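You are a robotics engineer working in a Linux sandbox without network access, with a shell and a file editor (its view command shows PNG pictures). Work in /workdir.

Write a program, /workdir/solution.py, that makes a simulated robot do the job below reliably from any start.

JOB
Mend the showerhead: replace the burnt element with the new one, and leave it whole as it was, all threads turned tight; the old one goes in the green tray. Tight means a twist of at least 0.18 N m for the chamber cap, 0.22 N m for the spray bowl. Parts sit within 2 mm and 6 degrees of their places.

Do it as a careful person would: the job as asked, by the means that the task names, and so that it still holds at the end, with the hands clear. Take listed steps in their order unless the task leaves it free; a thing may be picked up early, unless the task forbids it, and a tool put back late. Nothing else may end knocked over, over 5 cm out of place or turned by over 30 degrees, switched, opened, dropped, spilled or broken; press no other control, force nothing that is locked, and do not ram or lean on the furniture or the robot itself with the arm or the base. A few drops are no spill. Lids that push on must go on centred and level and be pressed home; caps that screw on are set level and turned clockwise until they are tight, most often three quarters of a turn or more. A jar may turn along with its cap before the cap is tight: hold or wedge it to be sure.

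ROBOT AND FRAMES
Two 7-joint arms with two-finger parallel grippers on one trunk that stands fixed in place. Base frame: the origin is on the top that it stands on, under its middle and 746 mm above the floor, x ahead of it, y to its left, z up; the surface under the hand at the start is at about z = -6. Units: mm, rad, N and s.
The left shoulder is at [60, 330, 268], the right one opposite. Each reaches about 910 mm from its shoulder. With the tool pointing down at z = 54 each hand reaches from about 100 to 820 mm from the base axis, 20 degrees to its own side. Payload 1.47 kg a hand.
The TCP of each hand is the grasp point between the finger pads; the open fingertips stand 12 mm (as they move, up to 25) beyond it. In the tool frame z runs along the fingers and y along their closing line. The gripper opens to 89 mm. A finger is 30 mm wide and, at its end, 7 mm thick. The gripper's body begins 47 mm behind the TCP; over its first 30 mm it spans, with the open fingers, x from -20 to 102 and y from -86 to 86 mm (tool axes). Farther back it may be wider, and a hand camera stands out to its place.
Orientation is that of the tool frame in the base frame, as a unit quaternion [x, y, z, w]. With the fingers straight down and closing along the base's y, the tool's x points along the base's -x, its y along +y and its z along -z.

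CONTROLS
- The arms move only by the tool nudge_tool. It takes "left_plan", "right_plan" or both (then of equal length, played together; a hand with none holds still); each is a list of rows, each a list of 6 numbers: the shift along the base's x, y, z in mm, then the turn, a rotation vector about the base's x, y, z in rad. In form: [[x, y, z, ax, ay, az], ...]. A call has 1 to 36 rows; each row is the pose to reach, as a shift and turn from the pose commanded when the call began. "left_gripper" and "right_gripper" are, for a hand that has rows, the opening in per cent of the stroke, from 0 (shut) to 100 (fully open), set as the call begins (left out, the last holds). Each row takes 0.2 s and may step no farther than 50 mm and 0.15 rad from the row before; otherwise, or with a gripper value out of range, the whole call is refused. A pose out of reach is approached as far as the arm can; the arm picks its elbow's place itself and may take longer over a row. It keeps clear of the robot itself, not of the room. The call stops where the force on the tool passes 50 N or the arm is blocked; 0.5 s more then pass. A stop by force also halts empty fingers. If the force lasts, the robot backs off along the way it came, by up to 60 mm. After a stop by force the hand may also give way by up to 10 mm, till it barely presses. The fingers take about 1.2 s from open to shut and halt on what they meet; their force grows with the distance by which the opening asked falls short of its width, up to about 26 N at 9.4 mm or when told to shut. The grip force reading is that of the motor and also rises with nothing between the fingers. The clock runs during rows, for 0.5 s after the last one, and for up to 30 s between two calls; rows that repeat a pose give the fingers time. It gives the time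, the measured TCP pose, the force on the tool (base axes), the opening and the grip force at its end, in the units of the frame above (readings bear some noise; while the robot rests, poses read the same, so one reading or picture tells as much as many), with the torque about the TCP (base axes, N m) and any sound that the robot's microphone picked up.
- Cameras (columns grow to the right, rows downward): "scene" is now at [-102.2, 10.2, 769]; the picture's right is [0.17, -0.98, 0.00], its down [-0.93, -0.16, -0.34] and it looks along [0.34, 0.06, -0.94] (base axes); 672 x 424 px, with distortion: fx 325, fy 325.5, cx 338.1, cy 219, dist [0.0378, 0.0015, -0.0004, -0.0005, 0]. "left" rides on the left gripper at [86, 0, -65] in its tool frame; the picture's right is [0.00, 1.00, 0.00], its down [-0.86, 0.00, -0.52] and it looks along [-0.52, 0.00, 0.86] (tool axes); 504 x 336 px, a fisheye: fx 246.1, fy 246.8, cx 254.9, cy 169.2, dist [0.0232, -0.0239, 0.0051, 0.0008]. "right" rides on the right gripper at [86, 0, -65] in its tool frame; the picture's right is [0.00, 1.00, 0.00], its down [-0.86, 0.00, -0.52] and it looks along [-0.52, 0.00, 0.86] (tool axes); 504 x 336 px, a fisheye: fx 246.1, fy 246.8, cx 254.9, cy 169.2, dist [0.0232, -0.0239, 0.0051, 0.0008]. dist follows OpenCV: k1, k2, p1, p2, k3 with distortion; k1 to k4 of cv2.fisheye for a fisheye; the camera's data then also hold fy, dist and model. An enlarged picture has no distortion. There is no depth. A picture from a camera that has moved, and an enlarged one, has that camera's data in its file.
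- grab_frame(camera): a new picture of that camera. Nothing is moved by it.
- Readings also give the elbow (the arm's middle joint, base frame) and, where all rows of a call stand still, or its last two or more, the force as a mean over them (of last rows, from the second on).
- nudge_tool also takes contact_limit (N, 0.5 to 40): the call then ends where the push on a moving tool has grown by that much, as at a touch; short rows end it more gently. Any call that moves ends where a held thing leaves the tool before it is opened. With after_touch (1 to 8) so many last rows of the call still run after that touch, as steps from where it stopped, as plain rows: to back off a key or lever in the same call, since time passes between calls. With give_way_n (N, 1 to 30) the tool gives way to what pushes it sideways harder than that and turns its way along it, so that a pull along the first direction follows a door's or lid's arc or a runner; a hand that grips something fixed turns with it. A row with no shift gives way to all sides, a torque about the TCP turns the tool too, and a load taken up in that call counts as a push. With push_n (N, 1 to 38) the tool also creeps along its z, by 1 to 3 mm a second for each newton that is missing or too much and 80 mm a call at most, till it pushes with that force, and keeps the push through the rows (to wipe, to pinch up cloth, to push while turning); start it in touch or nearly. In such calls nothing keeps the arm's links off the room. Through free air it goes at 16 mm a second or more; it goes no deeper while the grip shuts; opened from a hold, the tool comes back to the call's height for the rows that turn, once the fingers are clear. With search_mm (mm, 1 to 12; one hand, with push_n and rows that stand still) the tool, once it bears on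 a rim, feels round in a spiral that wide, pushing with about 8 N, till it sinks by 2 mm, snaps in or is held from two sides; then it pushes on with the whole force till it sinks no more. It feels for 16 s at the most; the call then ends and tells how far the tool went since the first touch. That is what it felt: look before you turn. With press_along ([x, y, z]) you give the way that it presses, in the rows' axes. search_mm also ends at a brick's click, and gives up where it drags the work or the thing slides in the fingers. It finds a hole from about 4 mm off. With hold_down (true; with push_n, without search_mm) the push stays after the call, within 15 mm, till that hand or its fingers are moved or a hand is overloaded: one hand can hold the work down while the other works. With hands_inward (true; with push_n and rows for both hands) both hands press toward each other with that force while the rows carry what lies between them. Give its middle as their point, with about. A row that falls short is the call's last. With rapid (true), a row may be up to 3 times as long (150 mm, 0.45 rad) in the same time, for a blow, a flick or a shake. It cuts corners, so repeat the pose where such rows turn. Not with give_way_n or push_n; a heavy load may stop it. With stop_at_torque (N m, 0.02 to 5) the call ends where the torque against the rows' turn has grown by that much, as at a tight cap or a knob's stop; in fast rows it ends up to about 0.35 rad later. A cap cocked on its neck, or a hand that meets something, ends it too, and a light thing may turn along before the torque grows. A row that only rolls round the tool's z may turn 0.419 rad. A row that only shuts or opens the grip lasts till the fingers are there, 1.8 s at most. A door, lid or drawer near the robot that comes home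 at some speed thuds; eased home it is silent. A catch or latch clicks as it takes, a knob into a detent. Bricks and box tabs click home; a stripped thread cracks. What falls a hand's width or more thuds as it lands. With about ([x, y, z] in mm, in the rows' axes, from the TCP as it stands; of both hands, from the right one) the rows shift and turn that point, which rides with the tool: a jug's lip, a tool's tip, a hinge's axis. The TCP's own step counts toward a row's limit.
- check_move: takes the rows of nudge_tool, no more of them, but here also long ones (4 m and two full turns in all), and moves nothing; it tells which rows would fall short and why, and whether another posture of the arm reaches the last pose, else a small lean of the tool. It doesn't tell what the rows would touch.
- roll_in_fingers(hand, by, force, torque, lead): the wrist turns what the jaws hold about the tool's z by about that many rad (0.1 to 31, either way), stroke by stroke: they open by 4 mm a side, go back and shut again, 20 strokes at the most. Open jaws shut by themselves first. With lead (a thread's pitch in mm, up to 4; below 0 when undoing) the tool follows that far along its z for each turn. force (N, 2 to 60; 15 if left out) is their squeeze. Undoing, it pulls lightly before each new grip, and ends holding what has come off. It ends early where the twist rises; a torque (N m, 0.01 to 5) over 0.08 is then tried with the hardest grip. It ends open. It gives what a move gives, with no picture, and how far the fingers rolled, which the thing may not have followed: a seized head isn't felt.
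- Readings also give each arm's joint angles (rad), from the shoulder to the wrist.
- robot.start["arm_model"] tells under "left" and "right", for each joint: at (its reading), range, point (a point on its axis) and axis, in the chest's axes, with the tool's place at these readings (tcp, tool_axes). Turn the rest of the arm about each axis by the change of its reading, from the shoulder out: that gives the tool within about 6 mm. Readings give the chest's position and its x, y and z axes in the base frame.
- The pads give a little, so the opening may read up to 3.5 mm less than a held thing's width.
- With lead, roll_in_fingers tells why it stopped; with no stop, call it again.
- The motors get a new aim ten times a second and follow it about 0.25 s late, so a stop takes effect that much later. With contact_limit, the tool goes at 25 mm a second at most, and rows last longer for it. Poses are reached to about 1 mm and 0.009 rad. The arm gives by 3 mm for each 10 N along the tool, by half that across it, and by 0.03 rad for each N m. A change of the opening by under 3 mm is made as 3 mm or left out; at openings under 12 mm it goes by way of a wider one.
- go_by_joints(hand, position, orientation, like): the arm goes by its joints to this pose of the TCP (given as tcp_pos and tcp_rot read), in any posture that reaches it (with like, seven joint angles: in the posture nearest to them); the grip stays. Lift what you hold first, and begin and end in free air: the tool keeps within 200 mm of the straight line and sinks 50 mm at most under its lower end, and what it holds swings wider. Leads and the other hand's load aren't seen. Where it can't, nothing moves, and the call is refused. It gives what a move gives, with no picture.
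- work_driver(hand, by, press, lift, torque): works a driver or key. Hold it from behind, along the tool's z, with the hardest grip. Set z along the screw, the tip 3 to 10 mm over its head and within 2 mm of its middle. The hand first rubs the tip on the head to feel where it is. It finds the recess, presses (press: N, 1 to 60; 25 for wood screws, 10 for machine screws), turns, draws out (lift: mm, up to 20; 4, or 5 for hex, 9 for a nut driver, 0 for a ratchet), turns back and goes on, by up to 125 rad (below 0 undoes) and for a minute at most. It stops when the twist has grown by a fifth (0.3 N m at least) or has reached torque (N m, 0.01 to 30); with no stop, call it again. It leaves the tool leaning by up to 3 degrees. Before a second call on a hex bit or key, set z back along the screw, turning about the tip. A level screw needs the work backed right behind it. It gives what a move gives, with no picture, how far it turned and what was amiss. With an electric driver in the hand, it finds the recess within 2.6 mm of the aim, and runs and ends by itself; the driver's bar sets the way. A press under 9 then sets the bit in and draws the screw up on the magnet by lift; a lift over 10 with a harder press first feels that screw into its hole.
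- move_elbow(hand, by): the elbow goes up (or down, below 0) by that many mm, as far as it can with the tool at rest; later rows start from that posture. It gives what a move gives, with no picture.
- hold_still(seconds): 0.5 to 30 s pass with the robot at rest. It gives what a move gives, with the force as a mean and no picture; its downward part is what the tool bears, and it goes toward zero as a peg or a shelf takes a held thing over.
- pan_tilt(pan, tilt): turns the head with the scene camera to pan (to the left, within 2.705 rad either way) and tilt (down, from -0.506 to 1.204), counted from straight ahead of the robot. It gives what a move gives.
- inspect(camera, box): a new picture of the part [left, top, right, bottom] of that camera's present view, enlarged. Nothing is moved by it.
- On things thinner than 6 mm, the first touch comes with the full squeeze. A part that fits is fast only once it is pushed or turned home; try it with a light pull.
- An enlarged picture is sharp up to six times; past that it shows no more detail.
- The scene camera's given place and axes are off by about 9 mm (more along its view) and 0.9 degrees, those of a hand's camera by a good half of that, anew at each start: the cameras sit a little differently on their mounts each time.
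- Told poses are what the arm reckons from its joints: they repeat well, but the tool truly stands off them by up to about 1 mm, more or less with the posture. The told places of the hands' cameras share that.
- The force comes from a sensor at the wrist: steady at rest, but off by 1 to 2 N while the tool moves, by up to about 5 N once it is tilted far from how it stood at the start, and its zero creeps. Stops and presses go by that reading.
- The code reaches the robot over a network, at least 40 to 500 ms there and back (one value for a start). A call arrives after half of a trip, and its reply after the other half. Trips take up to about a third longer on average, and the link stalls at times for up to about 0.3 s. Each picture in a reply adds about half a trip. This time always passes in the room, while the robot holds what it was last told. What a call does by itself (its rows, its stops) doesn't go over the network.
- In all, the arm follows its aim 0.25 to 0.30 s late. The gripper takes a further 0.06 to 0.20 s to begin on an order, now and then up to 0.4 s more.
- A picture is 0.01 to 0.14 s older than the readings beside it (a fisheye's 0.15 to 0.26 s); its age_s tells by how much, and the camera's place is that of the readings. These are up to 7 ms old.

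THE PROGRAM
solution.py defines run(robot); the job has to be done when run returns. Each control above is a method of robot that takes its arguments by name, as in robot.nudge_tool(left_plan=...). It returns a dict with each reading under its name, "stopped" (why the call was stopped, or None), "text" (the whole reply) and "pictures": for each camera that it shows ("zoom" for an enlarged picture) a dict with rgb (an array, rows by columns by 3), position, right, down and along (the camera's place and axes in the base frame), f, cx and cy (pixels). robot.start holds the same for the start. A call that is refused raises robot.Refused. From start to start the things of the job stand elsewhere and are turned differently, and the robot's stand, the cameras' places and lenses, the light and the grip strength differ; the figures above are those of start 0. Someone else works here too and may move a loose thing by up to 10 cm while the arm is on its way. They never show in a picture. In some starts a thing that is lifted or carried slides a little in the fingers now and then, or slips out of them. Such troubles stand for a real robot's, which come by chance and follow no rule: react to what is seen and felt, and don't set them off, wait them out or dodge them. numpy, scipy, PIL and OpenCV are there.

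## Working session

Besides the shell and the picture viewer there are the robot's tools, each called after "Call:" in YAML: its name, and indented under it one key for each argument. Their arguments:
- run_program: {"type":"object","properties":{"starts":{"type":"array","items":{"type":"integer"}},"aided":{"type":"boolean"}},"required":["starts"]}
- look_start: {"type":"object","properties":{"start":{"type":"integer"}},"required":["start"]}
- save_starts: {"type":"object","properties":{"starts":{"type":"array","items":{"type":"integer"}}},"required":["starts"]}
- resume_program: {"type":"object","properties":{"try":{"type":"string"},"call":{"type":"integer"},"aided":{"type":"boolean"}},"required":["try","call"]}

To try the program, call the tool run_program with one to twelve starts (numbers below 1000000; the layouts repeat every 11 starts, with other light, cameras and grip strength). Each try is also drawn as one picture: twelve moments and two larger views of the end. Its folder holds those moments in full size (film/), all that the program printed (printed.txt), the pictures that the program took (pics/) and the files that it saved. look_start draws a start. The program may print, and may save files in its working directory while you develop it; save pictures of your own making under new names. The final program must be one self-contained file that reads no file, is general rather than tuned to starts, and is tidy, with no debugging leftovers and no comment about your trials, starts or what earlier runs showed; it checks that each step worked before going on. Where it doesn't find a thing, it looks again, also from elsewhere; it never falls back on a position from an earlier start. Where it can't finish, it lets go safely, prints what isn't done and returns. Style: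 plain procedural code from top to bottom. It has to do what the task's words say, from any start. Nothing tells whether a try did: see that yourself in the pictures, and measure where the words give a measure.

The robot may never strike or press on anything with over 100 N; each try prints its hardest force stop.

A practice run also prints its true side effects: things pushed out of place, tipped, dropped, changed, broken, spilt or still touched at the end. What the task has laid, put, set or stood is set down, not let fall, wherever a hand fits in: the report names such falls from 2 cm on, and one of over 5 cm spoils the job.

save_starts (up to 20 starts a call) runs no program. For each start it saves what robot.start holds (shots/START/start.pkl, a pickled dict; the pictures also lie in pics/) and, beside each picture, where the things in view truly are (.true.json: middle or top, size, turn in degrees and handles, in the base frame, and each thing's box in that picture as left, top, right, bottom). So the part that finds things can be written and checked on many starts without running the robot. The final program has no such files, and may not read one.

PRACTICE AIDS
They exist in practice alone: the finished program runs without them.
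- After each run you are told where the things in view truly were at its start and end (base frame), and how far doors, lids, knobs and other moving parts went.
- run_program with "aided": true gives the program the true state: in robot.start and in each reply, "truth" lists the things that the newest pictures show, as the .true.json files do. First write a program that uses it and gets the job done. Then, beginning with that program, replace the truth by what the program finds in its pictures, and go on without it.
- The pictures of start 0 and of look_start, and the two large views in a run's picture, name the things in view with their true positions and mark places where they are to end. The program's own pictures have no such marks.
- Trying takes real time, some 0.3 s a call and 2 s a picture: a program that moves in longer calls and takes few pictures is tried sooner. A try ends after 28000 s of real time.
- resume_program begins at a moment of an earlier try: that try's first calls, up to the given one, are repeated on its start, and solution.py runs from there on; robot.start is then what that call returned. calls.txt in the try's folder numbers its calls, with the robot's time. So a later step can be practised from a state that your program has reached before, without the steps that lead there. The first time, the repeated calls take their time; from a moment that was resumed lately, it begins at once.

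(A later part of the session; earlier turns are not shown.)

```bash
cd /workdir && cat src/30_arm.py src/40_plan.py
```

```text
# ---------------------------------------------------------------- model of the arms

HANDS = ('left', 'right')
OTHER = {'left': 'right', 'right': 'left'}
SHOULDER = {'left': np.array([60.0, 330, 268]), 'right': np.array([60.0, -330, 268])}
JOINT_SENSE = {'left': np.array([-1.0, 1, -1, 1, -1, 1, -1]), 'right': np.ones(7)}
JOINT_LOW = np.array([-3.054, -2.024, -3.054, -0.052, -3.054, -1.658, -3.054])
JOINT_HIGH = np.array([3.054, 2.059, 3.054, 3.159, 3.054, 3.106, 3.054])
UPPER_ARM = np.array([52.5, 0, 293])
FOREARM = np.array([-77.5, 0, 342.5])
WRIST_TO_TCP = np.array([-76, 0, 246.8])
ROLL_LIMIT = 2.7
TRUNK = [drum(48, 0, 100), moved(upright(-14, 0, 0), brick(172, 52, 96, 122)),
         moved(frame((-15, 0, 120), rot_y(-0.196)), brick(38, 38, 0, 620))]
ARM_FEET = [moved(upright(*SHOULDER[hand][:2], 0), solid) for hand in HANDS
            for solid in (drum(64, -10, 30), drum(50, 30, 200),
                          moved(upright(-25, 0, 0), brick(170, 136, -10, 6)))]

# Balls (x, y, z, radius) that cover each link of the right arm, from the shoulder to the tool.
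LINK_BALLS = [np.array(balls, float) for balls in (
    [(0, -15, 0, 62), (0, 65, 0, 63), (0, 65, 80, 63), (0, 55, 140, 63), (0, 0, 150, 58)],
    [(10, 0, 220, 58), (52, 25, 293, 58)],
    [(0, -65, 0, 55), (-50, -55, 60, 55), (-77, -10, 130, 53), (-77, 0, 200, 51)],
    [(0, -15, -100, 48), (0, -55, -55, 38), (0, -55, 0, 43)],
    [(0, 15, 0, 47), (-76, 0, 0, 45), (-76, 0, 60, 45)],
    [(0, 0, -130, 45), (0, 20, -90, 35), (0, -20, -90, 35), (55, 0, -88, 24), (90, 0, -70, 24)])]
NEAR_SHOULDER, PAST_WRIST, FINGERS = slice(0, 6), slice(13, None), slice(-6, None)


def link_frames(hand, postures):
    """Origins and axes of the links, the tool last, for each of the postures."""
    q = np.atleast_2d(postures).T
    shoulder = np.tile(SHOULDER[hand], (q.shape[1], 1))
    R2 = rot_z(q[0]) @ rot_y(q[1])
    R3 = R2 @ rot_z(q[2])
    R4 = R3 @ rot_y(q[3])
    R5 = R4 @ rot_z(q[4])
    R6 = R5 @ rot_y(q[5])
    elbow = shoulder + R3 @ UPPER_ARM
    wrist = elbow + R4 @ FOREARM
    return [(shoulder, R2), (shoulder, R3), (elbow, R4), (wrist, R5), (wrist, R6),
            (wrist + R6 @ WRIST_TO_TCP, R6 @ rot_z(q[6] + np.pi))]


def tool_poses(hand, postures):
    return [frame(p, R) for p, R in zip(*link_frames(hand, postures)[-1])]


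def tool_balls(opening):
    fingers = [(0, side * (opening / 2 + y), z, radius) for side in (1, -1)
               for y, z, radius in ((2, 8, 14), (9, -18, 17), (22, -45, 22))]
    return np.vstack([LINK_BALLS[-1], fingers])


def arm_balls(hand, postures, opening):
    """Centres (posture, ball, xyz) and radii of the balls that cover an arm."""
    balls = LINK_BALLS[:-1] + [tool_balls(opening)]
    mirror = np.array([1, JOINT_SENSE[hand][0], 1])
    centres = [origin[:, None] + np.einsum('nij,bj->nbi', R, link[:, :3] * mirror)
               for (origin, R), link in zip(link_frames(hand, postures), balls)]
    return np.concatenate(centres, 1), np.vstack(balls)[:, 3]


def solve_postures(hand, position, axes, q7, wrist=1, shoulder=1):
    """Postures for tool poses, given the last joint and the two branches; NaN out of reach."""
    R6 = axes @ rot_z(np.pi - q7)
    span = position - R6 @ WRIST_TO_TCP - SHOULDER[hand]
    upper, fore = np.linalg.norm(UPPER_ARM), np.linalg.norm(FOREARM)
    straight = np.arctan2(UPPER_ARM[0], UPPER_ARM[2]) - np.arctan2(FOREARM[0], FOREARM[2])
    with np.errstate(invalid='ignore'):
        q4 = straight + np.arccos(((span ** 2).sum(1) - upper ** 2 - fore ** 2) / (2 * upper * fore))
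        span4, span6 = rot_y(-q4) @ UPPER_ARM + FOREARM, np.einsum('nji,nj->ni', R6, span)
        bend = np.arccos(span4[:, 2] / np.hypot(span6[:, 0], span6[:, 2]))
    q6 = wrap(-wrist * bend - np.arctan2(span6[:, 0], span6[:, 2]))
    span5 = np.einsum('nij,nj->ni', rot_y(q6), span6)
    q5 = wrap(np.arctan2(0, span4[:, 0]) - np.arctan2(span5[:, 1], span5[:, 0]))
    R3 = R6 @ rot_y(-q6) @ rot_z(-q5) @ rot_y(-q4)
    side = np.where(R3[:, 2, 0] < 0, shoulder, -shoulder)
    q1 = np.arctan2(side * R3[:, 1, 2], side * R3[:, 0, 2])
    q2 = side * np.arccos(np.clip(R3[:, 2, 2], -1, 1))
    q3 = np.arctan2(side * R3[:, 2, 1], -side * R3[:, 2, 0])
    return np.c_[q1, q2, q3, q4, q5, q6, q7]


def joint_room(postures):
    """Each posture's least distance from the end of a joint's range."""
    return np.nan_to_num(np.minimum(postures - JOINT_LOW, JOINT_HIGH - postures).min(-1), nan=-1)


def postures_for(hand, T, count):
    """Postures within the joints' ranges that put the tool at a pose."""
    found = np.vstack([solve_postures(hand, T[:3, 3], T[:3, :3], np.linspace(-3, 3, count), *branches)
                       for branches in product((1, -1), repeat=2)])
    return found[joint_room(found) > 0]


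# A station is a pose of the tool with its closing line level: x, y, z, roll and pitch. Roll turns it
# about the vertical, from where the camera is farthest from the shoulder, pitch about the closing line.

def bearing_of(hand, position):
    offset = np.asarray(position)[..., :2] - SHOULDER[hand][:2]
    return np.arctan2(offset[..., 1], offset[..., 0])


def station_of(hand, T):
    azimuth = np.arctan2(T[0, 1], -T[1, 1])
    return np.r_[T[:3, 3], wrap(azimuth - bearing_of(hand, T[:3, 3])), np.arctan2(T[2, 0], -T[2, 2])]


def axes_at(hand, stations):
    return rot_z(bearing_of(hand, stations) + stations[..., 3]) @ DOWN @ rot_y(stations[..., 4])


def pose_at(hand, station):
    return frame(station[:3], axes_at(hand, station))


def above(station, height):
    return station + (0, 0, height, 0, 0)


def usual_postures(hand, stations):
    """The postures at these stations that have the elbow on top."""
    stations = np.atleast_2d(stations)
    return solve_postures(hand, stations[:, :3], axes_at(hand, stations), -stations[:, 3])
# ---------------------------------------------------------------- planning

WIDE_GAP = 22.0
HOLD_OPENING = 40.0
LOOK_HEIGHT = 60.0
FINGER_PLAY = 20.0
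ANY_WAY = 16
ROLLS = np.linspace(-ROLL_LIMIT, ROLL_LIMIT, 15)
STROKES = np.arange(6)[:, None] + np.arange(10)


def ball_gaps(centres, radii, other_centres, other_radii):
    """Gap between each posture of one arm and each posture of the other."""
    d = cdist(centres.reshape(-1, 3), other_centres.reshape(-1, 3))
    d = (d.reshape(-1, *other_centres.shape[:2]) - other_radii).min(2)
    return (d.reshape(*centres.shape[:2], -1) - radii[:, None]).min(1)


def room_gaps(w, hand, postures, opening, solids):
    """For each posture the arm's gap to the solids, the table, the trunk and itself."""
    centres, radii = arm_balls(hand, np.nan_to_num(postures), opening)
    gaps = distance_to(solids + TRUNK, centres) - radii
    far, near = centres[:, PAST_WRIST], centres[:, NEAR_SHOULDER]
    own = (np.linalg.norm(far[:, :, None] - near[:, None], axis=-1) - radii[NEAR_SHOULDER]).min(2)
    own = np.minimum(own, distance_to(ARM_FEET, far)) - radii[PAST_WRIST]
    above = (centres[..., 2] - radii - w.table)[:, :FINGERS.start] + 8
    # By swinging its elbow aside the arm gets a little nearer to its foot than in one plane.
    in_range = (joint_room(postures - [0, 0, 0, 0.15, 0, 0, 0]) > 0.03) & (np.abs(postures[:, 6]) < 2.85)
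    return np.where(in_range, np.c_[gaps, own, above].min(1), -np.inf)


def present_balls(w, hand):
    return arm_balls(hand, w.posture[hand], w.opening[hand])


def arm_gaps(w, hand, postures, opening, but=()):
    """For each posture the arm's gap to everything known but the things named."""
    gaps = room_gaps(w, hand, postures, opening, solids_of(w.things, but) + w.unknown)
    balls = arm_balls(hand, np.nan_to_num(postures), opening)
    return np.minimum(gaps, ball_gaps(*balls, *present_balls(w, OTHER[hand]))[:, 0])


def load_gaps(w, hand, points, but=()):
    """Gap from each set of points on a load to everything known but the things named."""
    centres, radii = present_balls(w, OTHER[hand])
    to_arm = (cdist(points.reshape(-1, 3), centres[0]) - radii).min(1).reshape(points.shape[:-1])
    solids = solids_of(w.things, but) + w.unknown + TRUNK + ARM_FEET
    return np.minimum(distance_to(solids, points), to_arm).min(-1)


def through(corners, longest_step):
    """Points along a chain of corners, in steps no longer than given for each coordinate."""
    legs = [np.linspace(a, b, 2 + int(np.max(np.abs(b - a) / longest_step)))
            for a, b in zip(corners, corners[1:])]
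    return np.vstack(legs)


def route_gap(w, hand, corners):
    """The least gap of the arm and its load on the way through these stations."""
    stations = through(corners, [15, 15, 15, 0.15, 0.1])
    postures = usual_postures(hand, stations)
    if np.abs(np.diff(postures[:, 0])).max() > 1:
        return -np.inf
    gap = arm_gaps(w, hand, postures, w.opening[hand]).min()
    if hand in w.load and gap > 0:
        points = apply(w.load[hand].in_tool, surface_points(w.load[hand].name))
        points = np.array([apply(pose_at(hand, station), points) for station in stations])
        gap = min(gap, load_gaps(w, hand, points).min() + 8)
    return gap


def plan_route(w, hand, start, goal):
    """Stations that lead up, across and down from start to goal, low and roomy; None if there are none."""
    across = unit(np.r_[start[1] - goal[1], goal[0] - start[0]])
    rolls = ((start[3] + goal[3]) / 2, start[3], goal[3], 0)
    options = sorted((rise + abs(aside) / 2 + 10 * timing, rise, aside, timing) for rise, aside, timing in
                     product((0, 20, 45, 80, 130, 200, 280), (0, 70, -70, 160, -160, 280, -280), range(4)))
    best, least = None, np.inf
    for cost, rise, aside, timing in options:
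        if cost >= least:
            break
        top = max(start[2], goal[2]) + rise
        first, last = above(start, top - start[2]), above(goal, top - goal[2])
        via = (first + last) / 2 + np.r_[aside * across, 0, rolls[timing] - rolls[0], 0]
        corners = [first, via, last] if aside or timing else [first, last]
        gap = route_gap(w, hand, corners)
        cost += 15 * max(0, WIDE_GAP - gap)
        if gap > (10 if hand in w.load else 3) and cost < least:
            best, least = [start] + corners + [goal], cost
    return best


def nearest_posture(hand, T, like):
    postures = postures_for(hand, T, 300)
    return postures[np.linalg.norm(postures - like, axis=1).argmin()] if len(postures) else None


def plan_swing(w, hand, goal):
    """Postures that lead from the present one to the goal by the joints, and their least gap."""
    start, chance = w.posture[hand], np.random.default_rng(0)
    vias = [nearest_posture(hand, raised(tool_poses(hand, end)[0], rise), end)
            for rise in (80, 160, 260) for end in (start, goal)]
    vias = [via for via in vias if via is not None] + [(start + goal) / 2]
    vias += [np.clip(via + chance.normal(0, 0.4, 7), JOINT_LOW + 0.1, JOINT_HIGH - 0.1)
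             for _ in range(25) for via in vias]
    wanted = min(WIDE_GAP, *arm_gaps(w, hand, np.array([start, goal]), w.opening[hand])) - 2
    best, widest = None, -np.inf
    for corners in [[start, goal]] + [[start, via, goal] for via in vias]:
        gap = arm_gaps(w, hand, through(corners, 0.04), w.opening[hand]).min()
        if gap > widest:
            best, widest = corners, gap
        if gap >= wanted:
            break
    return best if widest >= np.clip(wanted, -3, 5) else None


def stations_round(hand, T, tool_on_thing, ways):
    """Stations that put the tool so on a thing at pose T, for so many ways to turn it on its axis."""
    return np.array([station_of(hand, T @ upright(0, 0, 0, 2 * np.pi * way / ways) @ tool_on_thing)
                     for way in range(ways)])


def roomiest(w, hand, stations, opening, but=()):
    """The first of the stations if there is room on the way down to it, else a better one; and its gap."""
    heights = np.linspace(0, LOOK_HEIGHT, 4)
    postures = usual_postures(hand, [above(*pair) for pair in product(stations, heights)])
    gaps = arm_gaps(w, hand, postures, opening, but).reshape(len(stations), -1).min(1)
    roll = stations[:, 3]
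    merit = np.minimum(gaps, WIDE_GAP) - np.abs(roll + w.posture[hand][6]) - 1.2 * np.abs(roll)
    merit[0] += 8
    return stations[merit.argmax()], gaps[merit.argmax()]


def grips_for(name):
    """Ways to grip a part, the plainest first: the tool's pose on it and the width gripped."""
    part = PARTS[name]
    if 'element' not in name:
        return [(frame((0, 0, part.grip), DOWN), part.width)]
    grips = []
    for pitch, (turn, width) in product((0, 0.3, -0.3, 0.55, -0.55), ((0, 12), (np.pi / 2, 22))):
        # The tool leans about its fingertips' lower corner, which so stays clear of the coil.
        corner = np.array([-15 * np.sign(pitch), 0, 25])
        on_tab = frame((corner[0] * (1 - abs(pitch)), 0, part.grip - 25), DOWN @ rot_y(pitch))
        grips.append((upright(0, 0, 0, turn) @ on_tab @ frame(-corner), width))
    return grips


def plan_grip(w, hand, name):
    """The station, width, opening and gap of the hand's best grip on a part."""
    part, best = PARTS[name], None
    but = w.mounted + ['body'] if name in w.mounted else [name]
    for rank, (tool_on_thing, width) in enumerate(grips_for(name)):
        stations = stations_round(hand, w.things[name], tool_on_thing, ANY_WAY if part.round else 2)
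        station, gap = roomiest(w, hand, stations, width + FINGER_PLAY, but)
        merit = min(gap, 16) - rank
        if best is None or merit > best.merit:
            best = SimpleNamespace(station=station, width=width, gap=gap, merit=merit)
    return best


def hold_pose(body, out, side):
    """Tool pose on the pipe, leaning out from the bowl and to one side, its tips just off the table."""
    past_axis = (21 - (HOLD_OPENING / 2 + 6) * abs(np.sin(side))) / np.cos(side) - 15 * np.sin(out)
    lean = from_step([108, 0, PIPE[2, 3], side, 0, 0]) @ frame(axes=rot_y(out))
    return body @ lean @ frame((0, 0, 25 - min(past_axis / np.cos(out), 14)), DOWN)


def plan_hold(w, worker, body, errands):
    """The roomiest way to hold the body at this pose while the worker turns above it; None if none."""
    holder, solids = OTHER[worker], solids_of(w.things, but=w.mounted + ['body'])
    heights = [w.table + PARTS[name].seat + PARTS[name].grip for name in ('cap', 'bowl')] + [220]
    turning = usual_postures(worker, [(*body[:2, 3], z, roll, 0) for roll, z in product(ROLLS, heights)])
    turning_gaps = room_gaps(w, worker, turning, 70, solids).reshape(len(ROLLS), -1).min(1)
    if turning_gaps[STROKES].min(1).max() < 5:
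        return None
    sweep, best = arm_balls(worker, np.nan_to_num(turning), 70), None
    solids.append(moved(body, drum(50, 45, 220)))
    arms_cross = body[:3, 0] @ unit(SHOULDER[worker] - SHOULDER[holder])
    ill_suited = 10 * (2 - len(errands)) + 10 * max(arms_cross, 0)
    for out, side in product(np.radians([10, 20, 30]), np.radians([0, -15, 15, -30, 30])):
        postures = postures_for(holder, hold_pose(body, out, side), 40)
        postures = postures[(joint_room(postures) > 0.12) & (np.abs(postures[:, 2]) < 1.3)
                            & (np.abs(postures[:, 4]) < 1.6) & (postures[:, 5] > 0.25)]
        gaps = room_gaps(w, holder, postures, HOLD_OPENING, solids)
        postures, gaps = postures[gaps > 5], gaps[gaps > 5]
        if not len(postures):
            continue
        balls = arm_balls(holder, postures, HOLD_OPENING)
        between = ball_gaps(*balls, *sweep).reshape(len(postures), len(ROLLS), -1).min(2)
        gaps = np.minimum(np.minimum(between, turning_gaps)[:, STROKES].min(2), gaps[:, None])
        blocked = sum(ball_gaps(*balls, *errand).max(1) < WIDE_GAP for errand in errands)
        awkward = 3 * np.abs(postures[:, 2]) + 5 * abs(side) + 6 * blocked + ill_suited
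        merit = np.minimum(gaps, WIDE_GAP) + 0.02 * gaps - awkward[:, None]
        i, j = np.unravel_index(merit.argmax(), merit.shape)
        if gaps[i, j] > 5 and (best is None or merit[i, j] > best.merit):
            best = SimpleNamespace(merit=merit[i, j], gap=gaps[i, j], lean=(out, side), posture=postures[i],
                                   rolls=ROLLS[STROKES[j, [0, -1]]])
    return best


def plan_shift(w, hand, goal):
    """Stations for taking the whole showerhead by its rib to the goal; None if the way isn't free."""
    start, together = w.things['body'], w.mounted + ['body']
    step = step_between(start, goal)
    way = [upright(*(start[:3, 3] + s[:3]), yaw_of(start) + s[5])
           for s in through([0 * step, step], [8, 8, 8, 1, 1, 0.06])]
    rib = np.linalg.inv(start) @ w.things['bowl']
    points = np.vstack([surface_points('body'), apply(rib, surface_points('bowl'))])
    solids = solids_of(w.things, together)
    gaps = distance_to(solids + TRUNK + ARM_FEET, np.array([apply(T, points) for T in way])).min(1)
    if gaps.min() < min(12, gaps[0] - 1, w.home_gap - 1):
        return None
    best, widest = None, 5
    for first in stations_round(hand, w.things['bowl'], grips_for('bowl')[0][0], 2):
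        on_body = np.linalg.inv(start) @ pose_at(hand, first)
        stations = np.array([station_of(hand, T @ on_body) for T in way])
        stations[:, 3] = np.unwrap(stations[:, 3])
        ends = above(stations[[0, -1]], LOOK_HEIGHT)
        gap = arm_gaps(w, hand, usual_postures(hand, np.vstack([stations, ends])), 32, together).min()
        gap = min(gap, WIDE_GAP) - np.abs(stations[:, 3]).max()
        if gap > widest:
            best, widest = stations, gap
    return best


def tray_spots(w, hand):
    """Poses for the old element on the tray's floor, the best first."""
    spots = apply(w.things['tray'], list(product((0, -18, 18, -36, 36), (0, -20, 20), [TRAY_FLOOR])))
    cramped = np.maximum(210 - np.linalg.norm(spots[:, :2] - SHOULDER[hand][:2], axis=1), 0)
    off_middle = np.linalg.norm(spots - spots[0], axis=1)
    return [upright(*spots[i]) for i in np.argsort(3 * cramped + off_middle)]


def errands_of(w, hand):
    """Balls of the arm's free postures at the new element and at the tray, for those that it reaches."""
    errands = []
    for name, T in (('new element', w.things['new element']), ('tray', tray_spots(w, hand)[0])):
        postures = usual_postures(hand, np.vstack([stations_round(hand, T, tool_on_thing, 2)
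                                                   for tool_on_thing, _ in grips_for('new element')[:6]]))
        gaps = room_gaps(w, hand, postures, 36, solids_of(w.things, w.mounted + ['body', name]))
        if gaps.max() > 5 and postures[0, 3] > 0.8:
            errands.append(arm_balls(hand, postures[gaps > 5], 36))
    return errands


def plan_site(w):
    """Choose the hand that works, where the showerhead stands meanwhile, and how it is held."""
    home = w.things['body']
    errands = {hand: errands_of(w, hand) for hand in HANDS}
    shifts = [reach * np.array([np.cos(a), np.sin(a)]) for reach in (35, 70, 110, 160)
              for a in np.radians(range(0, 360, 30))]
    sites = [(0.03 * np.linalg.norm(shift) + 3 * abs(turn), shift, turn)
             for shift, turn in product([np.zeros(2)] + shifts, np.radians(range(-120, 121, 15)))]
    best = None
    for cost, shift, turn in sorted(sites, key=lambda site: site[0]):
        cost += 4 * (cost > 0)
        if best is not None and best.merit > WIDE_GAP - 2 - cost:
            break
        body = upright(*(home[:2, 3] + shift), w.table, yaw_of(home) + turn)
        movers = [hand for hand in HANDS if cost and plan_shift(w, hand, body) is not None]
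        for worker in HANDS:
            hold = (movers or not cost) and plan_hold(w, worker, body, errands[worker])
            if hold and (best is None or hold.merit - cost > best.merit):
                best = SimpleNamespace(merit=hold.merit - cost, body=body, hold=hold, worker=worker,
                                       movers=sorted(movers, key=lambda hand: hand != worker))
    return best


def free_spots(w, hand, name):
    """Poses for a part on bare table, the best first. The table is known to reach between what stands on it."""
    radius = max(solid.half[0] for solid in SOLIDS[name])
    feet = np.vstack([apply(T, surface_points(thing)) for thing, T in w.things.items()])
    feet = np.vstack([feet[feet[:, 2] < w.table + 10, :2], w.on_table])
    hull = ConvexHull(feet).equations
    body = w.things['body'][:2, 3]
    spots = body + np.array(list(product(range(-450, 451, 15), repeat=2)))
    spots = spots[(spots @ hull[:, :2].T + hull[:, 2]).max(1) < -radius / 2]
    points = np.stack([np.c_[spots, np.full(len(spots), w.table + z)] for z in (5, 50, 100, 160)], 1)
    room = np.minimum(load_gaps(w, hand, points), distance_to(TRUNK, points).min(1) - 30) - radius
    stretch = np.abs(np.linalg.norm(spots - SHOULDER[hand][:2], axis=1) - 350)
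    merit = np.minimum(room, 60) - 0.1 * np.linalg.norm(spots - body, axis=1) - 0.003 * stretch ** 2
    return [upright(*spots[i], w.table) for i in np.argsort(-merit) if room[i] > 15]
```

```bash
cd /workdir && cat src/50_motion.py src/80_handling.py src/90_job.py
```

```text
# ---------------------------------------------------------------- moving

def require(condition, trouble):
    if not condition:
        raise RuntimeError(trouble)


def take_readings(w, reply):
    for hand in HANDS:
        if f'{hand}_tcp_pos' in reply:
            axes = Rotation.from_quat(reply[f'{hand}_tcp_rot']).as_matrix()
            w.pose[hand] = frame(reply[f'{hand}_tcp_pos'], axes)
            w.posture[hand] = JOINT_SENSE[hand] * reply[f'{hand}_joint angles']
            w.opening[hand] = reply[f'{hand}_gripper_width']
            w.force[hand] = np.array(reply[f'{hand}_force'])
            w.twist[hand] = reply[f'{hand}_wrist_torque'][2]


def command(w, control, **arguments):
    reply = getattr(w.robot, control)(**arguments)
    take_readings(w, reply)
    return reply


def nudge(w, hand, rows, opening=None, **options):
    """One call of nudge_tool. Keeps track of the pose commanded; tells why the call was stopped, or None."""
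    rows = np.asarray(rows, float)
    options[f'{hand}_plan'] = rows.tolist()
    if opening is not None:
        options[f'{hand}_gripper'] = min(100.0, opening / 0.89)
    stopped = command(w, 'nudge_tool', **options)['stopped']
    w.aim[hand] = stepped(w.aim[hand], rows[-1])
    if stopped or 'push_n' in options or not is_at(w, hand, w.aim[hand]):
        w.aim[hand] = w.pose[hand]
    return stopped


def is_at(w, hand, T, shift=4.0, turn=0.04):
    step = step_between(w.pose[hand], T)
    return np.linalg.norm(step[:3]) < shift and np.linalg.norm(step[3:]) < turn


def play(w, hand, poses, **options):
    """Lead the tool through the poses. True if it got to the last one."""
    for first in range(0, len(poses), 22):
        batch = poses[first:first + 22]
        stopped = nudge(w, hand, [step_between(w.aim[hand], T) for T in batch], **options)
        if stopped or not is_at(w, hand, batch[-1], 8, 0.025):
            return False
    return True


def within_reach(w, hand, poses):
    """Whether the robot itself finds that the tool can go through these poses."""
    rows = [step_between(w.aim[hand], T).tolist() for T in poses]
    return 'every row is in reach' in w.robot.check_move(**{f'{hand}_plan': rows})['text']


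def eased(count):
    """Shares of a way, with a gentle start and end, in steps of at most one in so many."""
    count = int(np.ceil(count))
    steps = np.r_[0.5, np.ones(count - 1), 0.5] if count > 1 else np.ones(1)
    return np.cumsum(steps) / steps.sum()


def move_straight(w, hand, T, stride=20.0, **options):
    step = step_between(w.aim[hand], T)
    shares = eased(max(np.linalg.norm(step[:3]) / stride, np.linalg.norm(step[3:]) / 0.11))
    return play(w, hand, [stepped(w.aim[hand], share * step) for share in shares], **options)


def settle(w, hand, T):
    """Go to a pose nearby as exactly as the arm can."""
    for attempt in range(3):
        log(w, '   settle', attempt, step_between(w.pose[hand], T) * [1, 1, 1, 100, 100, 100])  # dbg
        if (np.abs(step_between(w.pose[hand], T)) < np.repeat([0.65, 0.0075], 3)).all():
            break
        if np.allclose(w.aim[hand], T):
            w.aim[hand] = stepped(T, 0.7 * step_between(T, w.pose[hand]))
        move_straight(w, hand, T)


def set_fingers(w, hand, opening):
    nudge(w, hand, np.zeros((1, 6)), opening)


def weigh(w, hand):
    """The upward force on the tool at rest."""
    nudge(w, hand, np.zeros((3, 6)))
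    return w.force[hand][2]


def take_posture(w, hand, posture):
    """Go to a posture by the joints, in hops short enough to keep to the planned way."""
    corners = plan_swing(w, hand, posture)
    if corners is None:
        return False
    for a, b in zip(corners, corners[1:]):
        for hop in through([a, b], [0.5, 0.5, 0.7, 0.6, 1, 1, 1.6])[1:]:
            T = tool_poses(hand, hop)[0]
            try:
                command(w, 'go_by_joints', hand=hand, position=T[:3, 3].tolist(),
                        orientation=Rotation.from_matrix(T[:3, :3]).as_quat().tolist(),
                        like=(JOINT_SENSE[hand] * hop).tolist())
            except w.robot.Refused:
                return False
            w.aim[hand] = w.pose[hand]
            if not is_at(w, hand, T):
                return False
    return True


def play_stations(w, hand, corners, stride, **options):
    poses = []
    for a, b in zip(corners, corners[1:]):
        fine = np.linspace(a, b, 21)
        turning = np.hypot(20 * np.abs(wrap(np.diff(bearing_of(hand, fine) + fine[:, 3]))).max(), b[4] - a[4])
        count = max(np.linalg.norm(b[:3] - a[:3]) / stride, turning / 0.12)
        poses += [pose_at(hand, a + share * (b - a)) for share in eased(count)]
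    return play(w, hand, poses, **options)


def travel(w, hand, goal):
    """Take the hand and its load over and round everything to a station. True if it got there."""
    route = plan_route(w, hand, station_of(hand, w.pose[hand]), goal)
    if route is None:
        return False
    arrived = play_stations(w, hand, route, 22 if hand in w.load else 35)
    log(w, 'travel', hand, len(route), route[1][2], goal, arrived)  # dbg
    if hand not in w.load and (not arrived or abs(w.posture[hand][4]) > 0.8):
        arrived = take_posture(w, hand, usual_postures(hand, goal)[0]) or arrived
    return arrived


def rest_station(hand):
    return np.array([310, 500 * np.sign(SHOULDER[hand][1]), 400, 0, 0])


def rest(w, hand):
    """Take an empty hand up and out of the way."""
    if not is_at(w, hand, pose_at(hand, rest_station(hand))):
        require(take_posture(w, hand, usual_postures(hand, rest_station(hand))[0]),
                f'the {hand} hand finds no way to its place of rest')
# ---------------------------------------------------------------- handling the parts

THREAD_PITCH = 4.0
TIGHT_TWIST = {'cap': 0.29, 'bowl': 0.35}
ROLLING_OPENING = 72.0


def lower_until_touch(w, hand, T, beyond, force=2.5):
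    """Go down on the vertical through a pose, slowly near it, till the tool's load touches something."""
    if w.pose[hand][2, 3] > T[2, 3] + 7 and not move_straight(w, hand, raised(T, 5), 4, contact_limit=force):
        return True
    settle(w, hand, raised(T, w.pose[hand][2, 3] - T[2, 3]))
    return not move_straight(w, hand, raised(T, -beyond), 0.7, contact_limit=force)


def shut_on(w, hand, width):
    set_fingers(w, hand, 0)
    return -3.5 < w.opening[hand] - width < 2


def still_holds(w, hand):
    """Whether the load is yet between the fingers. One that isn't is given up as lost."""
    load = w.load[hand]
    if w.opening[hand] > load.width - 4:
        return True
    print(f'The {load.name} slipped out of the {hand} hand.')
    w.lost[load.name] = (w.pose[hand] @ load.in_tool)[:2, 3]
    del w.load[hand]
    return False


def go_down_and_grip(w, hand, station, width):
    """From above a station, go down to it and grip. If that fails the hand goes up again, open."""
    T = pose_at(hand, station)
    if move_straight(w, hand, raised(T, 8), 5, contact_limit=4):
        settle(w, hand, raised(T, 8))
        if move_straight(w, hand, T, 3, contact_limit=4):
            settle(w, hand, T)
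            w.unloaded[hand] = weigh(w, hand)
            if shut_on(w, hand, width):
                return True
            set_fingers(w, hand, width + FINGER_PLAY)
    log(w, 'GRIP FAILED', hand, w.opening[hand], w.force[hand])  # dbg
    move_straight(w, hand, raised(T, LOOK_HEIGHT))
    return False


def grip(w, hand, name, plan):
    """Look at a part from just above until it is where expected, then grip it as plan() proposes."""
    for _ in range(8):
        way = plan()
        require(way.gap > 0, f'the {hand} hand has no room to grip the {name}')
        set_fingers(w, hand, way.width + FINGER_PLAY)
        require(travel(w, hand, above(way.station, LOOK_HEIGHT)), f'the {hand} hand can not get to the {name}')
        expected = w.things[name]
        if not look_closely(w, hand, name):
            find(w, name)
            continue
        step = step_between(expected, w.things[name])
        if np.linalg.norm(step[:3]) < 5 and np.linalg.norm(step[3:]) < 0.15:
            station = station_of(hand, w.things[name] @ np.linalg.inv(expected) @ pose_at(hand, way.station))
            settle(w, hand, pose_at(hand, above(station, LOOK_HEIGHT - 15)))
            if go_down_and_grip(w, hand, station, way.width):
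                if PARTS[name].round and name not in w.seat_yaw:
                    w.things[name] = upright(*w.things[name][:3, 3], yaw_of(w.pose[hand]))
                    w.seat_yaw[name] = yaw_of(w.pose[hand]) - yaw_of(w.things['body'])
                return way.width
    raise RuntimeError(f'the {name} could not be gripped')


def take_up(w, hand, name, width):
    """Lift a gripped part clear. True if it came along."""
    was_mounted = name in w.mounted
    in_tool = np.linalg.inv(w.pose[hand]) @ w.things.pop(name)
    w.load[hand] = SimpleNamespace(name=name, width=width, in_tool=in_tool)
    w.mounted = [part for part in w.mounted if part != name]
    clear = raised(w.pose[hand], PARTS[name].clear if was_mounted else 25)
    lifted = move_straight(w, hand, clear, 5, contact_limit=6)
    if not still_holds(w, hand):
        return False
    require(lifted, f'the {name} is caught on something')
    return True


def let_go(w, hand):
    load = w.load.pop(hand)
    T = w.pose[hand] @ load.in_tool
    w.things[load.name] = upright(*T[:3, 3], yaw_of(T))
    set_fingers(w, hand, load.width + FINGER_PLAY)
    move_straight(w, hand, raised(w.pose[hand], LOOK_HEIGHT), 12)


def carry_over(w, hand, T, ways, height, but):
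    """Bring the load above pose T. Gives the station that puts it there, or None if that can't be done."""
    load = w.load[hand]
    for _ in range(4):
        stations = stations_round(hand, T, np.linalg.inv(load.in_tool), ways)
        station, gap = roomiest(w, hand, stations, load.width + FINGER_PLAY, but)
        arrived = gap > 3 and travel(w, hand, above(station, height))
        if not still_holds(w, hand) or not arrived:
            return None
        if not load_has_slid(w, hand):
            settle(w, hand, pose_at(hand, above(station, height)))
            return station
    return None


def set_down(w, hand, spots, but=()):
    """Stand the load on the first of the spots that proves free. True if it stands there."""
    tried = []
    for spot in spots:
        if len(tried) > 8 or any(apart(spot, other) < 16 * len(tried) for other in tried):
            continue
        tried.append(spot)
        station = carry_over(w, hand, spot, ANY_WAY, 25, but)
        if station is not None:
            T = pose_at(hand, station)
            touched = lower_until_touch(w, hand, T, 8)
            log(w, 'set down', touched, w.pose[hand][2, 3] - T[2, 3], w.force[hand])  # dbg
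            if still_holds(w, hand) and touched and abs(w.pose[hand][2, 3] - T[2, 3]) < 6:
                let_go(w, hand)
                return True
            move_straight(w, hand, raised(w.pose[hand], 30))
        if hand not in w.load:
            return False
    raise RuntimeError(f'there is no place to set down the {w.load[hand].name}')


def turn_tool(w, hand, angle, rise=0.0, stride=0.13, **options):
    return nudge(w, hand, np.outer(eased(abs(angle) / stride), [0, 0, rise, 0, 0, angle]), **options)


def roll_of(w, hand):
    return station_of(hand, w.pose[hand])[3]


def regrip(w, hand, name, angle):
    """Open, roll round a threaded part, and grip it again on the body's axis."""
    station = np.r_[w.things['body'][:2, 3], w.pose[hand][2, 3], roll_of(w, hand) + angle, 0]
    push = w.force[hand][2] - w.unloaded[hand]
    nudge(w, hand, [[0, 0, 0.3 * max(push, 0), 0, 0, 0]])
    set_fingers(w, hand, ROLLING_OPENING)
    require(not turn_tool(w, hand, angle, stride=0.3), f'the hand met something as it rolled round the {name}')
    settle(w, hand, pose_at(hand, station))
    w.unloaded[hand] = weigh(w, hand)
    require(shut_on(w, hand, PARTS[name].width), f'the {name} is no longer between the fingers')


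def comes_off(w, hand, name):
    """Pull lightly at a threaded part. True if nothing but its weight holds it."""
    T = w.pose[hand]
    rose = move_straight(w, hand, raised(T, 4), 0.7, contact_limit=3)
    log(w, 'pull', rose, w.unloaded[hand] - w.force[hand][2], w.pose[hand][2, 3] - T[2, 3])  # dbg
    if rose and w.unloaded[hand] - weigh(w, hand) < PARTS[name].weight + 1.2:
        return True
    move_straight(w, hand, T)
    return False


def turning_grip(w, hand, name, sense):
    """The grip on a threaded part that leaves the longest stroke, in the sense given, within the free rolls."""
    low, high = w.site.hold.rolls
    stations = stations_round(hand, w.things[name], grips_for(name)[0][0], 64 if PARTS[name].round else 2)
    stations = stations[(stations[:, 3] >= low) & (stations[:, 3] <= high)]
    return SimpleNamespace(station=stations[np.argmin(sense * stations[:, 3])], width=PARTS[name].width, gap=1)


def unscrew(w, hand, name):
    """Turn a threaded part off its neck; the hand ends holding it there."""
    grip(w, hand, name, lambda: turning_grip(w, hand, name, 1))
    in_tool, turned = np.linalg.inv(w.pose[hand]) @ w.things[name], 0
    while turned < 10 * np.pi:
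        angle = min(np.pi, w.site.hold.rolls[1] - roll_of(w, hand))
        stopped = turn_tool(w, hand, angle, THREAD_PITCH * angle / (2 * np.pi), stop_at_torque=1.5)
        log(w, 'undo', angle, stopped, w.force[hand], w.twist[hand], w.pose[hand][:3, 3])  # dbg
        require(not stopped, f'the {name} does not turn')
        turned += angle
        if turned > 1.4 * np.pi and comes_off(w, hand, name):
            w.things[name] = w.pose[hand] @ in_tool
            return
        regrip(w, hand, name, -np.pi)
    raise RuntimeError(f'the {name} does not come off')


def screw_tight(w, hand, name):
    """Turn the load, which rests on its neck, clockwise until it is tight."""
    turned, slowly_until = 0, 0
    while turned < 10 * np.pi:
        roll = roll_of(w, hand)
        room = roll - w.site.hold.rolls[0]
        if room < 0.1:
            regrip(w, hand, name, np.pi)
            continue
        if turned < slowly_until:
            turn_tool(w, hand, -0.05, stride=0.025)
            if w.twist[hand] >= TIGHT_TWIST[name]:
                log(w, 'tight', turned, w.twist[hand], w.force[hand])  # dbg
                return True
        elif turn_tool(w, hand, -min(np.pi, room), stride=0.1, push_n=4, stop_at_torque=0.08):
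            slowly_until = turned + roll - roll_of(w, hand) + 0.7
        turned += max(roll - roll_of(w, hand), 0.02)
        log(w, 'do up', turned, w.force[hand], w.twist[hand], w.pose[hand][:3, 3])  # dbg
    return False


def mount(w, hand):
    """Put the load in its place on the body. True if it is there."""
    name = w.load[hand].name
    part, together = PARTS[name], w.mounted + ['body']
    seat = w.things['body'] @ upright(0, 0, part.seat, w.seat_yaw.get(name, np.pi / 2))
    station = carry_over(w, hand, seat, 2 if 'element' in name else ANY_WAY, part.clear, together)
    if station is None:
        require(hand not in w.load, f'the {name} can not be brought to the body')
        return False
    T = pose_at(hand, station)
    threaded = name in TIGHT_TWIST
    lower_until_touch(w, hand, raised(T, 9), 12)
    log(w, 'touch', name, w.pose[hand][2, 3] - T[2, 3], w.force[hand])  # dbg
    if not still_holds(w, hand):
        return False
    if threaded:
        require(screw_tight(w, hand, name), f'the {name} does not get tight')
    log(w, 'seated', name, w.pose[hand][2, 3] - T[2, 3], w.force[hand])  # dbg
    require(w.pose[hand][2, 3] - T[2, 3] < 2.5, f'the {name} does not go home')
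    let_go(w, hand)
    w.mounted.append(name)
    return look_closely(w, hand, name)


def fetch(w, hand, name):
    """Take a part into the hand from wherever it is. True if the hand has it."""
    if name in w.lost:
        find(w, name)
    if name in w.mounted and name in TIGHT_TWIST:
        unscrew(w, hand, name)
        return take_up(w, hand, name, PARTS[name].width)
    return take_up(w, hand, name, grip(w, hand, name, lambda: plan_grip(w, hand, name)))


def lay_aside(w, hand):
    return set_down(w, hand, free_spots(w, hand, w.load[hand].name))


def put_in_tray(w, hand):
    return set_down(w, hand, tray_spots(w, hand))


def move_part(w, name, deliver):
    hand = w.site.worker
    for _ in range(5):
        if fetch(w, hand, name) and deliver(w, hand):
            return
    raise RuntimeError(f'the {name} keeps getting away')


def hold_pipe(w):
    hand, hold = OTHER[w.site.worker], w.site.hold
    T = hold_pose(w.things['body'], *hold.lean)
    set_fingers(w, hand, HOLD_OPENING)
    before = nearest_posture(hand, T @ frame((0, 0, -50)), hold.posture)
    require(before is not None and take_posture(w, hand, before), f'the {hand} hand can not get to the pipe')
    require(move_straight(w, hand, T, 5, contact_limit=6), f'the {hand} hand met something at the pipe')
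    settle(w, hand, T)
    require(shut_on(w, hand, 22), 'the pipe is not between the fingers')
    log(w, 'hold', w.opening[hand], w.force[hand], w.posture[hand], hold.posture)  # dbg
    w.holding = True


def release_pipe(w):
    hand = OTHER[w.site.worker]
    set_fingers(w, hand, HOLD_OPENING)
    w.holding = False
    move_straight(w, hand, w.pose[hand] @ frame((0, 0, -50)), 10)
    rest(w, hand)


def shift_showerhead(w, hand, goal):
    """Take the closed showerhead by its rib and stand it at another pose."""
    def first_grip():
        stations = plan_shift(w, hand, goal)
        require(stations is not None, 'there is no free way for the showerhead')
        return SimpleNamespace(station=stations[0], width=PARTS['bowl'].width, gap=1)

    grip(w, hand, 'bowl', first_grip)
    way = [pose_at(hand, above(station, 0.5)) for station in plan_shift(w, hand, goal)]
    while len(way) > 1 and not within_reach(w, hand, way[::3] + [way[-1], raised(way[-1], LOOK_HEIGHT)]):
        way.pop()
    start = w.pose[hand]
    play(w, hand, way)
    log(w, 'shifted', w.force[hand], w.twist[hand])  # dbg
    for name in w.mounted + ['body']:
        T = w.pose[hand] @ np.linalg.inv(start) @ w.things[name]
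        w.things[name] = upright(*T[:2, 3], w.things[name][2, 3], yaw_of(T))
    set_fingers(w, hand, PARTS['bowl'].width + FINGER_PLAY)
    move_straight(w, hand, raised(w.pose[hand], LOOK_HEIGHT), 12)
    look_closely(w, hand, 'bowl')
# ---------------------------------------------------------------- the job

def mend(w):
    survey(w)
    home = w.things['body']
    w.site = plan_site(w)
    require(w.site is not None, 'there is no room to hold and turn the showerhead')
    log(w, 'site', w.site.worker, w.site.movers, step_between(home, w.site.body), w.site.hold.gap)  # dbg
    if w.site.movers:
        shift_showerhead(w, w.site.movers[0], w.site.body)
    hold_pipe(w)
    for name in ('bowl', 'disc', 'cap'):
        move_part(w, name, lay_aside)
    move_part(w, 'old element', put_in_tray)
    for name in ('new element', 'cap', 'disc', 'bowl'):
        move_part(w, name, mount)
    release_pipe(w)
    if w.site.movers:
        shift_showerhead(w, w.site.movers[0], home)
    for hand in HANDS:
        rest(w, hand)


def run(robot):
    w = SimpleNamespace(robot=robot, pose={}, posture={}, opening={}, force={}, twist={}, unloaded={},
                        things={}, mounted=[], lost={}, load={}, unknown=[], table=-5.0, holding=False,
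                        seat_yaw={}, home_gap=99, on_table=[(x, y) for x in (-40, 115) for y in (-390, 390)])
    take_readings(w, robot.start)
    w.aim = dict(w.pose)
    try:
        mend(w)
    except (RuntimeError, robot.Refused) as trouble:
        print('Stopped:', trouble)
    report(w)  # dbg
```

```bash
cd /workdir && cat dev/stub.py dev/dbg.py dev/build.py dev/t2.py dev/layouts.py dev/lg.sh
```

```text
def snap(w, camera, box, tag):
    r = command(w, 'inspect', camera=camera, box=box)
    c = dict(r['pictures']['zoom']); c['rgb'] = cv2.imencode('.png', c['rgb'])[1]
    DBG.shots.append(dict(tag=tag, camera=camera, pic=c, pose=dict(w.pose), posture=dict(w.posture), opening=dict(w.opening), truth=dict(DBG.truth), call=DBG.calls, mounted=list(w.mounted), things=dict(w.things), load={h: vars(l).copy() for h, l in w.load.items()}))
def set_body(w, T):
    w.things['body'] = T
    for n in w.mounted:
        if n != 'bowl': w.things[n] = T @ upright(0, 0, PARTS[n].seat, np.pi/2)
def survey(w):
    for h in HANDS:
        move_straight(w, h, raised(w.pose[h], max(0, 400-w.pose[h][2, 3])), 40, opening=40)
    w.unknown = [brick(2000, 2000, -50, -10), moved(upright(550, 0, 0), brick(600, 1400, 0, 270))]
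    for h in sorted(HANDS, key=lambda h: -w.pose[h][1, 3]*SHOULDER[h][1]): rest(w, h)
    command(w, 'pan_tilt', pan=0, tilt=1.15)
    for c in ('scene', 'left', 'right'): command(w, 'grab_frame', camera=c)
    if 'leaflet' not in DBG.truth:
        command(w, 'pan_tilt', pan=2.6, tilt=1.15); command(w, 'grab_frame', camera='scene'); command(w, 'pan_tilt', pan=0, tilt=1.15)
    w.unknown = []
    for n, t in DBG.truth.items(): w.things[n] = true_pose(t)
    w.table = w.things['body'][2, 3]; w.mounted = ['old element', 'cap', 'disc', 'bowl']
    set_body(w, w.things['body'])
def look_closely(w, hand, name):
    snap(w, hand, [150, 10, 360, 220], 'look '+name)
    if name not in DBG.now: log(w, 'not in view', name); return False
    t = DBG.now[name]; T = true_pose(t)
    if PARTS[name].round: T[:3, :3] = w.things[name][:3, :3]
    elif abs(wrap(yaw_of(T)-yaw_of(w.things[name]))) > np.pi/2: T = T @ upright(0, 0, 0, np.pi)
    d = step_between(w.things[name], T)
    log(w, 'look', name, d, t['tilt'])
    if np.linalg.norm(d[:3]) > 6 or t['tilt'] > 3: print('MOVED', name, d, t['tilt'], DBG.clock)
    require(t['tilt'] < 10, f'{name} fallen {t}')
    w.things[name] = T
    if name in w.mounted: set_body(w, upright(*T[:2, 3], w.table, yaw_of(true_pose(DBG.truth['body']))))
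    return True
def find(w, name):
    for c in ('scene', 'left', 'right'): command(w, 'grab_frame', camera=c)
    t = DBG.truth[name]; print('FIND', t['name'], t['centre'], t['tilt'], DBG.clock)
    require(t['tilt'] < 10, f'{name} fallen')
    w.things[name] = true_pose(t); w.lost.pop(name, None)
def load_has_slid(w, hand):
    l = w.load[hand]
    snap(w, hand, [135, 30, 375, 270], 'held '+l.name)
    if l.name not in DBG.now: return False
    t = DBG.now[l.name]; H = max(s.at[2, 3]+s.half[2] for s in SOLIDS[l.name])
    d = np.array(t['centre'])-apply(w.pose[hand] @ l.in_tool, (0, 0, H/2))
    log(w, 'held', l.name, d @ w.pose[hand][:3, :3], t['tilt'])
    if np.linalg.norm(d) > 2.5 or t['tilt'] > 2: print('SLID', l.name, d @ w.pose[hand][:3, :3], t['tilt'], DBG.clock)
    if 'tray' in DBG.now:
        T = true_pose(DBG.now['tray'])
        if apart(T, w.things['tray']) > 3: print('TRAY MOVED', DBG.clock)
        w.things['tray'] = T
    return False
import pickle, time
np.set_printoptions(precision=2, suppress=True, linewidth=250)
DBG = SimpleNamespace(log=open('log.txt', 'w'), clock=0, calls=0, truth={}, shots=[])
def log(w, *a):
    print(f'{DBG.calls:3d} {DBG.clock:6.1f}', *[round(float(x), 2) if isinstance(x, (float, np.floating)) else x for x in a], file=DBG.log, flush=True)
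NAMES = {'showerhead body': 'body', 'spray bowl': 'bowl', 'chamber cap': 'cap', 'baffle disc': 'disc', 'burnt element': 'old element', 'new element': 'new element', 'tray': 'tray', 'small wooden block': 'block', 'showerhead leaflet': 'leaflet'}
def true_pose(t):
    n = NAMES[t['name']]; c = np.array(t['centre'], float); y = np.radians(t['yaw']); z = t['foot_top_z'][0]
    if n == 'body':
        d = y+np.pi; return upright(c[0]-38.5*np.cos(d), c[1]-38.5*np.sin(d), z, wrap(d))
    return upright(c[0], c[1], z, wrap(y+(np.pi/2 if n in ('bowl', 'old element', 'new element', 'leaflet') else 0)))
def note_truth(r):
    DBG.now = {NAMES[t['name']]: t for t in r.get('truth', []) if t['name'] in NAMES}
    for t in r.get('truth', []):
        if t['name'] == 'green tray' and 'top' in t: DBG.now['tray'] = dict(name='tray', centre=t['top'], yaw=t['yaw'], tilt=0, foot_top_z=[t['top'][2]-4, t['top'][2]+24])
    DBG.truth.update(DBG.now)
_command = command
def command(w, control, **arguments):
    if not DBG.calls: note_truth(w.robot.start)
    DBG.calls += 1
    r = _command(w, control, **arguments)
    DBG.clock = r.get('clock', DBG.clock)
    if r.get('pictures'):
        note_truth(r)
    ex = [l for l in r['text'].split('\n') if not l.startswith(('left_', 'right_', 'clock', 'chest', 'head', 'stops so far')) and 'joints allow' not in l]
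    if ex and control not in ('inspect', 'grab_frame'): log(w, '     >', control, ' | '.join(ex).replace("the force on the tool changed by as much as was asked; the commanded pose now lies on the row's line, as far along as the tool got", 'touch')[:300])
    return r
def report(w):
    command(w, 'grab_frame', camera='scene')
    for n, t in DBG.truth.items(): log(w, n, t['centre'], t['yaw'], t['tilt'], t['foot_top_z'])
    pickle.dump(DBG.shots, open('shots.pkl', 'wb'))
    T = DBG.truth
    if 'body' in T:
        b = true_pose(T['body'])
        print('END', *[f"{n[:4]}{(np.array(T[n]['centre'])-b[:3,3]).round().astype(int)}t{T[n]['tilt']}" for n in ('new element', 'bowl') if n in T], 'old t', T.get('old element', {}).get('tilt'), 'cpu', round(time.process_time()))
import sys,glob
src=''.join(open(f).read().rstrip('\n')+'\n\n\n' for f in sorted(glob.glob('/workdir/src/*.py')))
src+=''.join(open(f).read().rstrip('\n')+'\n\n\n' for f in sys.argv[1:])
open('/workdir/solution.py','w').write(src.rstrip('\n')+'\n')
compile(src,'solution.py','exec'); print(len(src.split('\n')),'lines')
import glob,time
for f in sorted(glob.glob('src/*.py')): exec(open(f).read())
exec(open('dev/layouts.py').read())
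np.set_printoptions(precision=2, suppress=True, linewidth=200)
def world(s):
    th=layout(s); z=th['body'][2,3]
    if s==9: th['tray']=upright(90,-531,z,-1.3); th['block']=upright(209,-362,z,0)
    if s==10: th['tray']=upright(193,136,z,0.9); th['block']=upright(10,130,z,0); th['leaflet']=upright(-230,-60,z,2.9)
    if 'tray' not in th: th['tray']=upright(*{1:(42,-146),2:(60,-163),3:(8,-147),4:(139,-124),5:(86,-144),6:(50,-175),7:(74,-152),8:(85,-127)}[s],z,1.5)
    w=SimpleNamespace(things=th,table=z,mounted=['bowl'],unknown=[],home_gap=99,load={},opening={h:40 for h in HANDS},
       posture={h:usual_postures(h,[310,np.sign(SHOULDER[h][1])*500,400,0,0])[0] for h in HANDS},on_table=[(x,y) for x in (-40,115) for y in (-390,390)])
    return w
if __name__=='__main__':
  for s in range(11):
    w=world(s); b=w.things['body']; t=time.time()
    p=plan_site(w); d=step_between(b,p.body)
    print(s,p.worker,p.movers,d[:2].round(),round(np.degrees(d[5])),'gap',round(p.hold.gap),round(p.merit),np.degrees(p.hold.lean),p.hold.posture,p.hold.rolls,f'{time.time()-t:.1f}')
    w.things['body']=p.body; w.things['bowl']=raised(p.body,45); H=OTHER[p.worker]
    w.posture[p.worker]=usual_postures(p.worker,[*p.body[:2,3],210,p.hold.rolls.mean(),0])[0]
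    q=nearest_posture(H,hold_pose(p.body,*p.hold.lean)@frame((0,0,-50)),p.hold.posture); t=time.time()
    c=plan_swing(w,H,q); print('    swing',c and (len(c),arm_gaps(w,H,through(c,.04),40).min().round()),f'{time.time()-t:.1f}',end=' ')
    w.posture[H]=p.hold.posture; del w.things['bowl']
    for n in ('bowl','disc','cap'):
        T=free_spots(w,p.worker,n)[0]; w.things[n]=T; print(n,T[:2,3].round(),end=' ')
    g=plan_grip(w,p.worker,'new element'); print(g.station,g.width,round(g.gap),f'{time.time()-t:.1f}')
import glob, json, re
def pose_from_truth(t):
    """truth entry -> (name, pose) for upright things"""
    n=t['name']; 
    if 'centre' not in t: return None,None
    c=np.array(t['centre'],float); y=np.radians(t['yaw']); z=t['foot_top_z'][0]
    if n=='showerhead body':
        d=y+np.pi; return 'body',upright(c[0]-38.5*np.cos(d),c[1]-38.5*np.sin(d),z,wrap(d))
    m={'spray bowl':('bowl',np.pi/2),'chamber cap':('cap',0),'baffle disc':('disc',0),'burnt element':('old element',np.pi/2),'new element':('new element',np.pi/2),'tray':('tray',0),'small wooden block':('block',0),'showerhead leaflet':('leaflet',np.pi/2)}
    if n not in m: return None,None
    return m[n][0],upright(c[0],c[1],z,wrap(y+m[n][1]))
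def layout(s):
    th={}
    for k in (s,s+11,s-11):
        for f in glob.glob(f'shots/{k}/pics/*.true.json'):
            for t in json.load(open(f))['things']:
                n,T=pose_from_truth(t)
                if n and n not in th: th[n]=T
    return th
#!/bin/bash
# usage: lg.sh start pattern
d=$(ls -d /workdir/runs/*_start$1 | tail -1); grep -E "$2" $d/log.txt | cut -c1-${3:-150}
```

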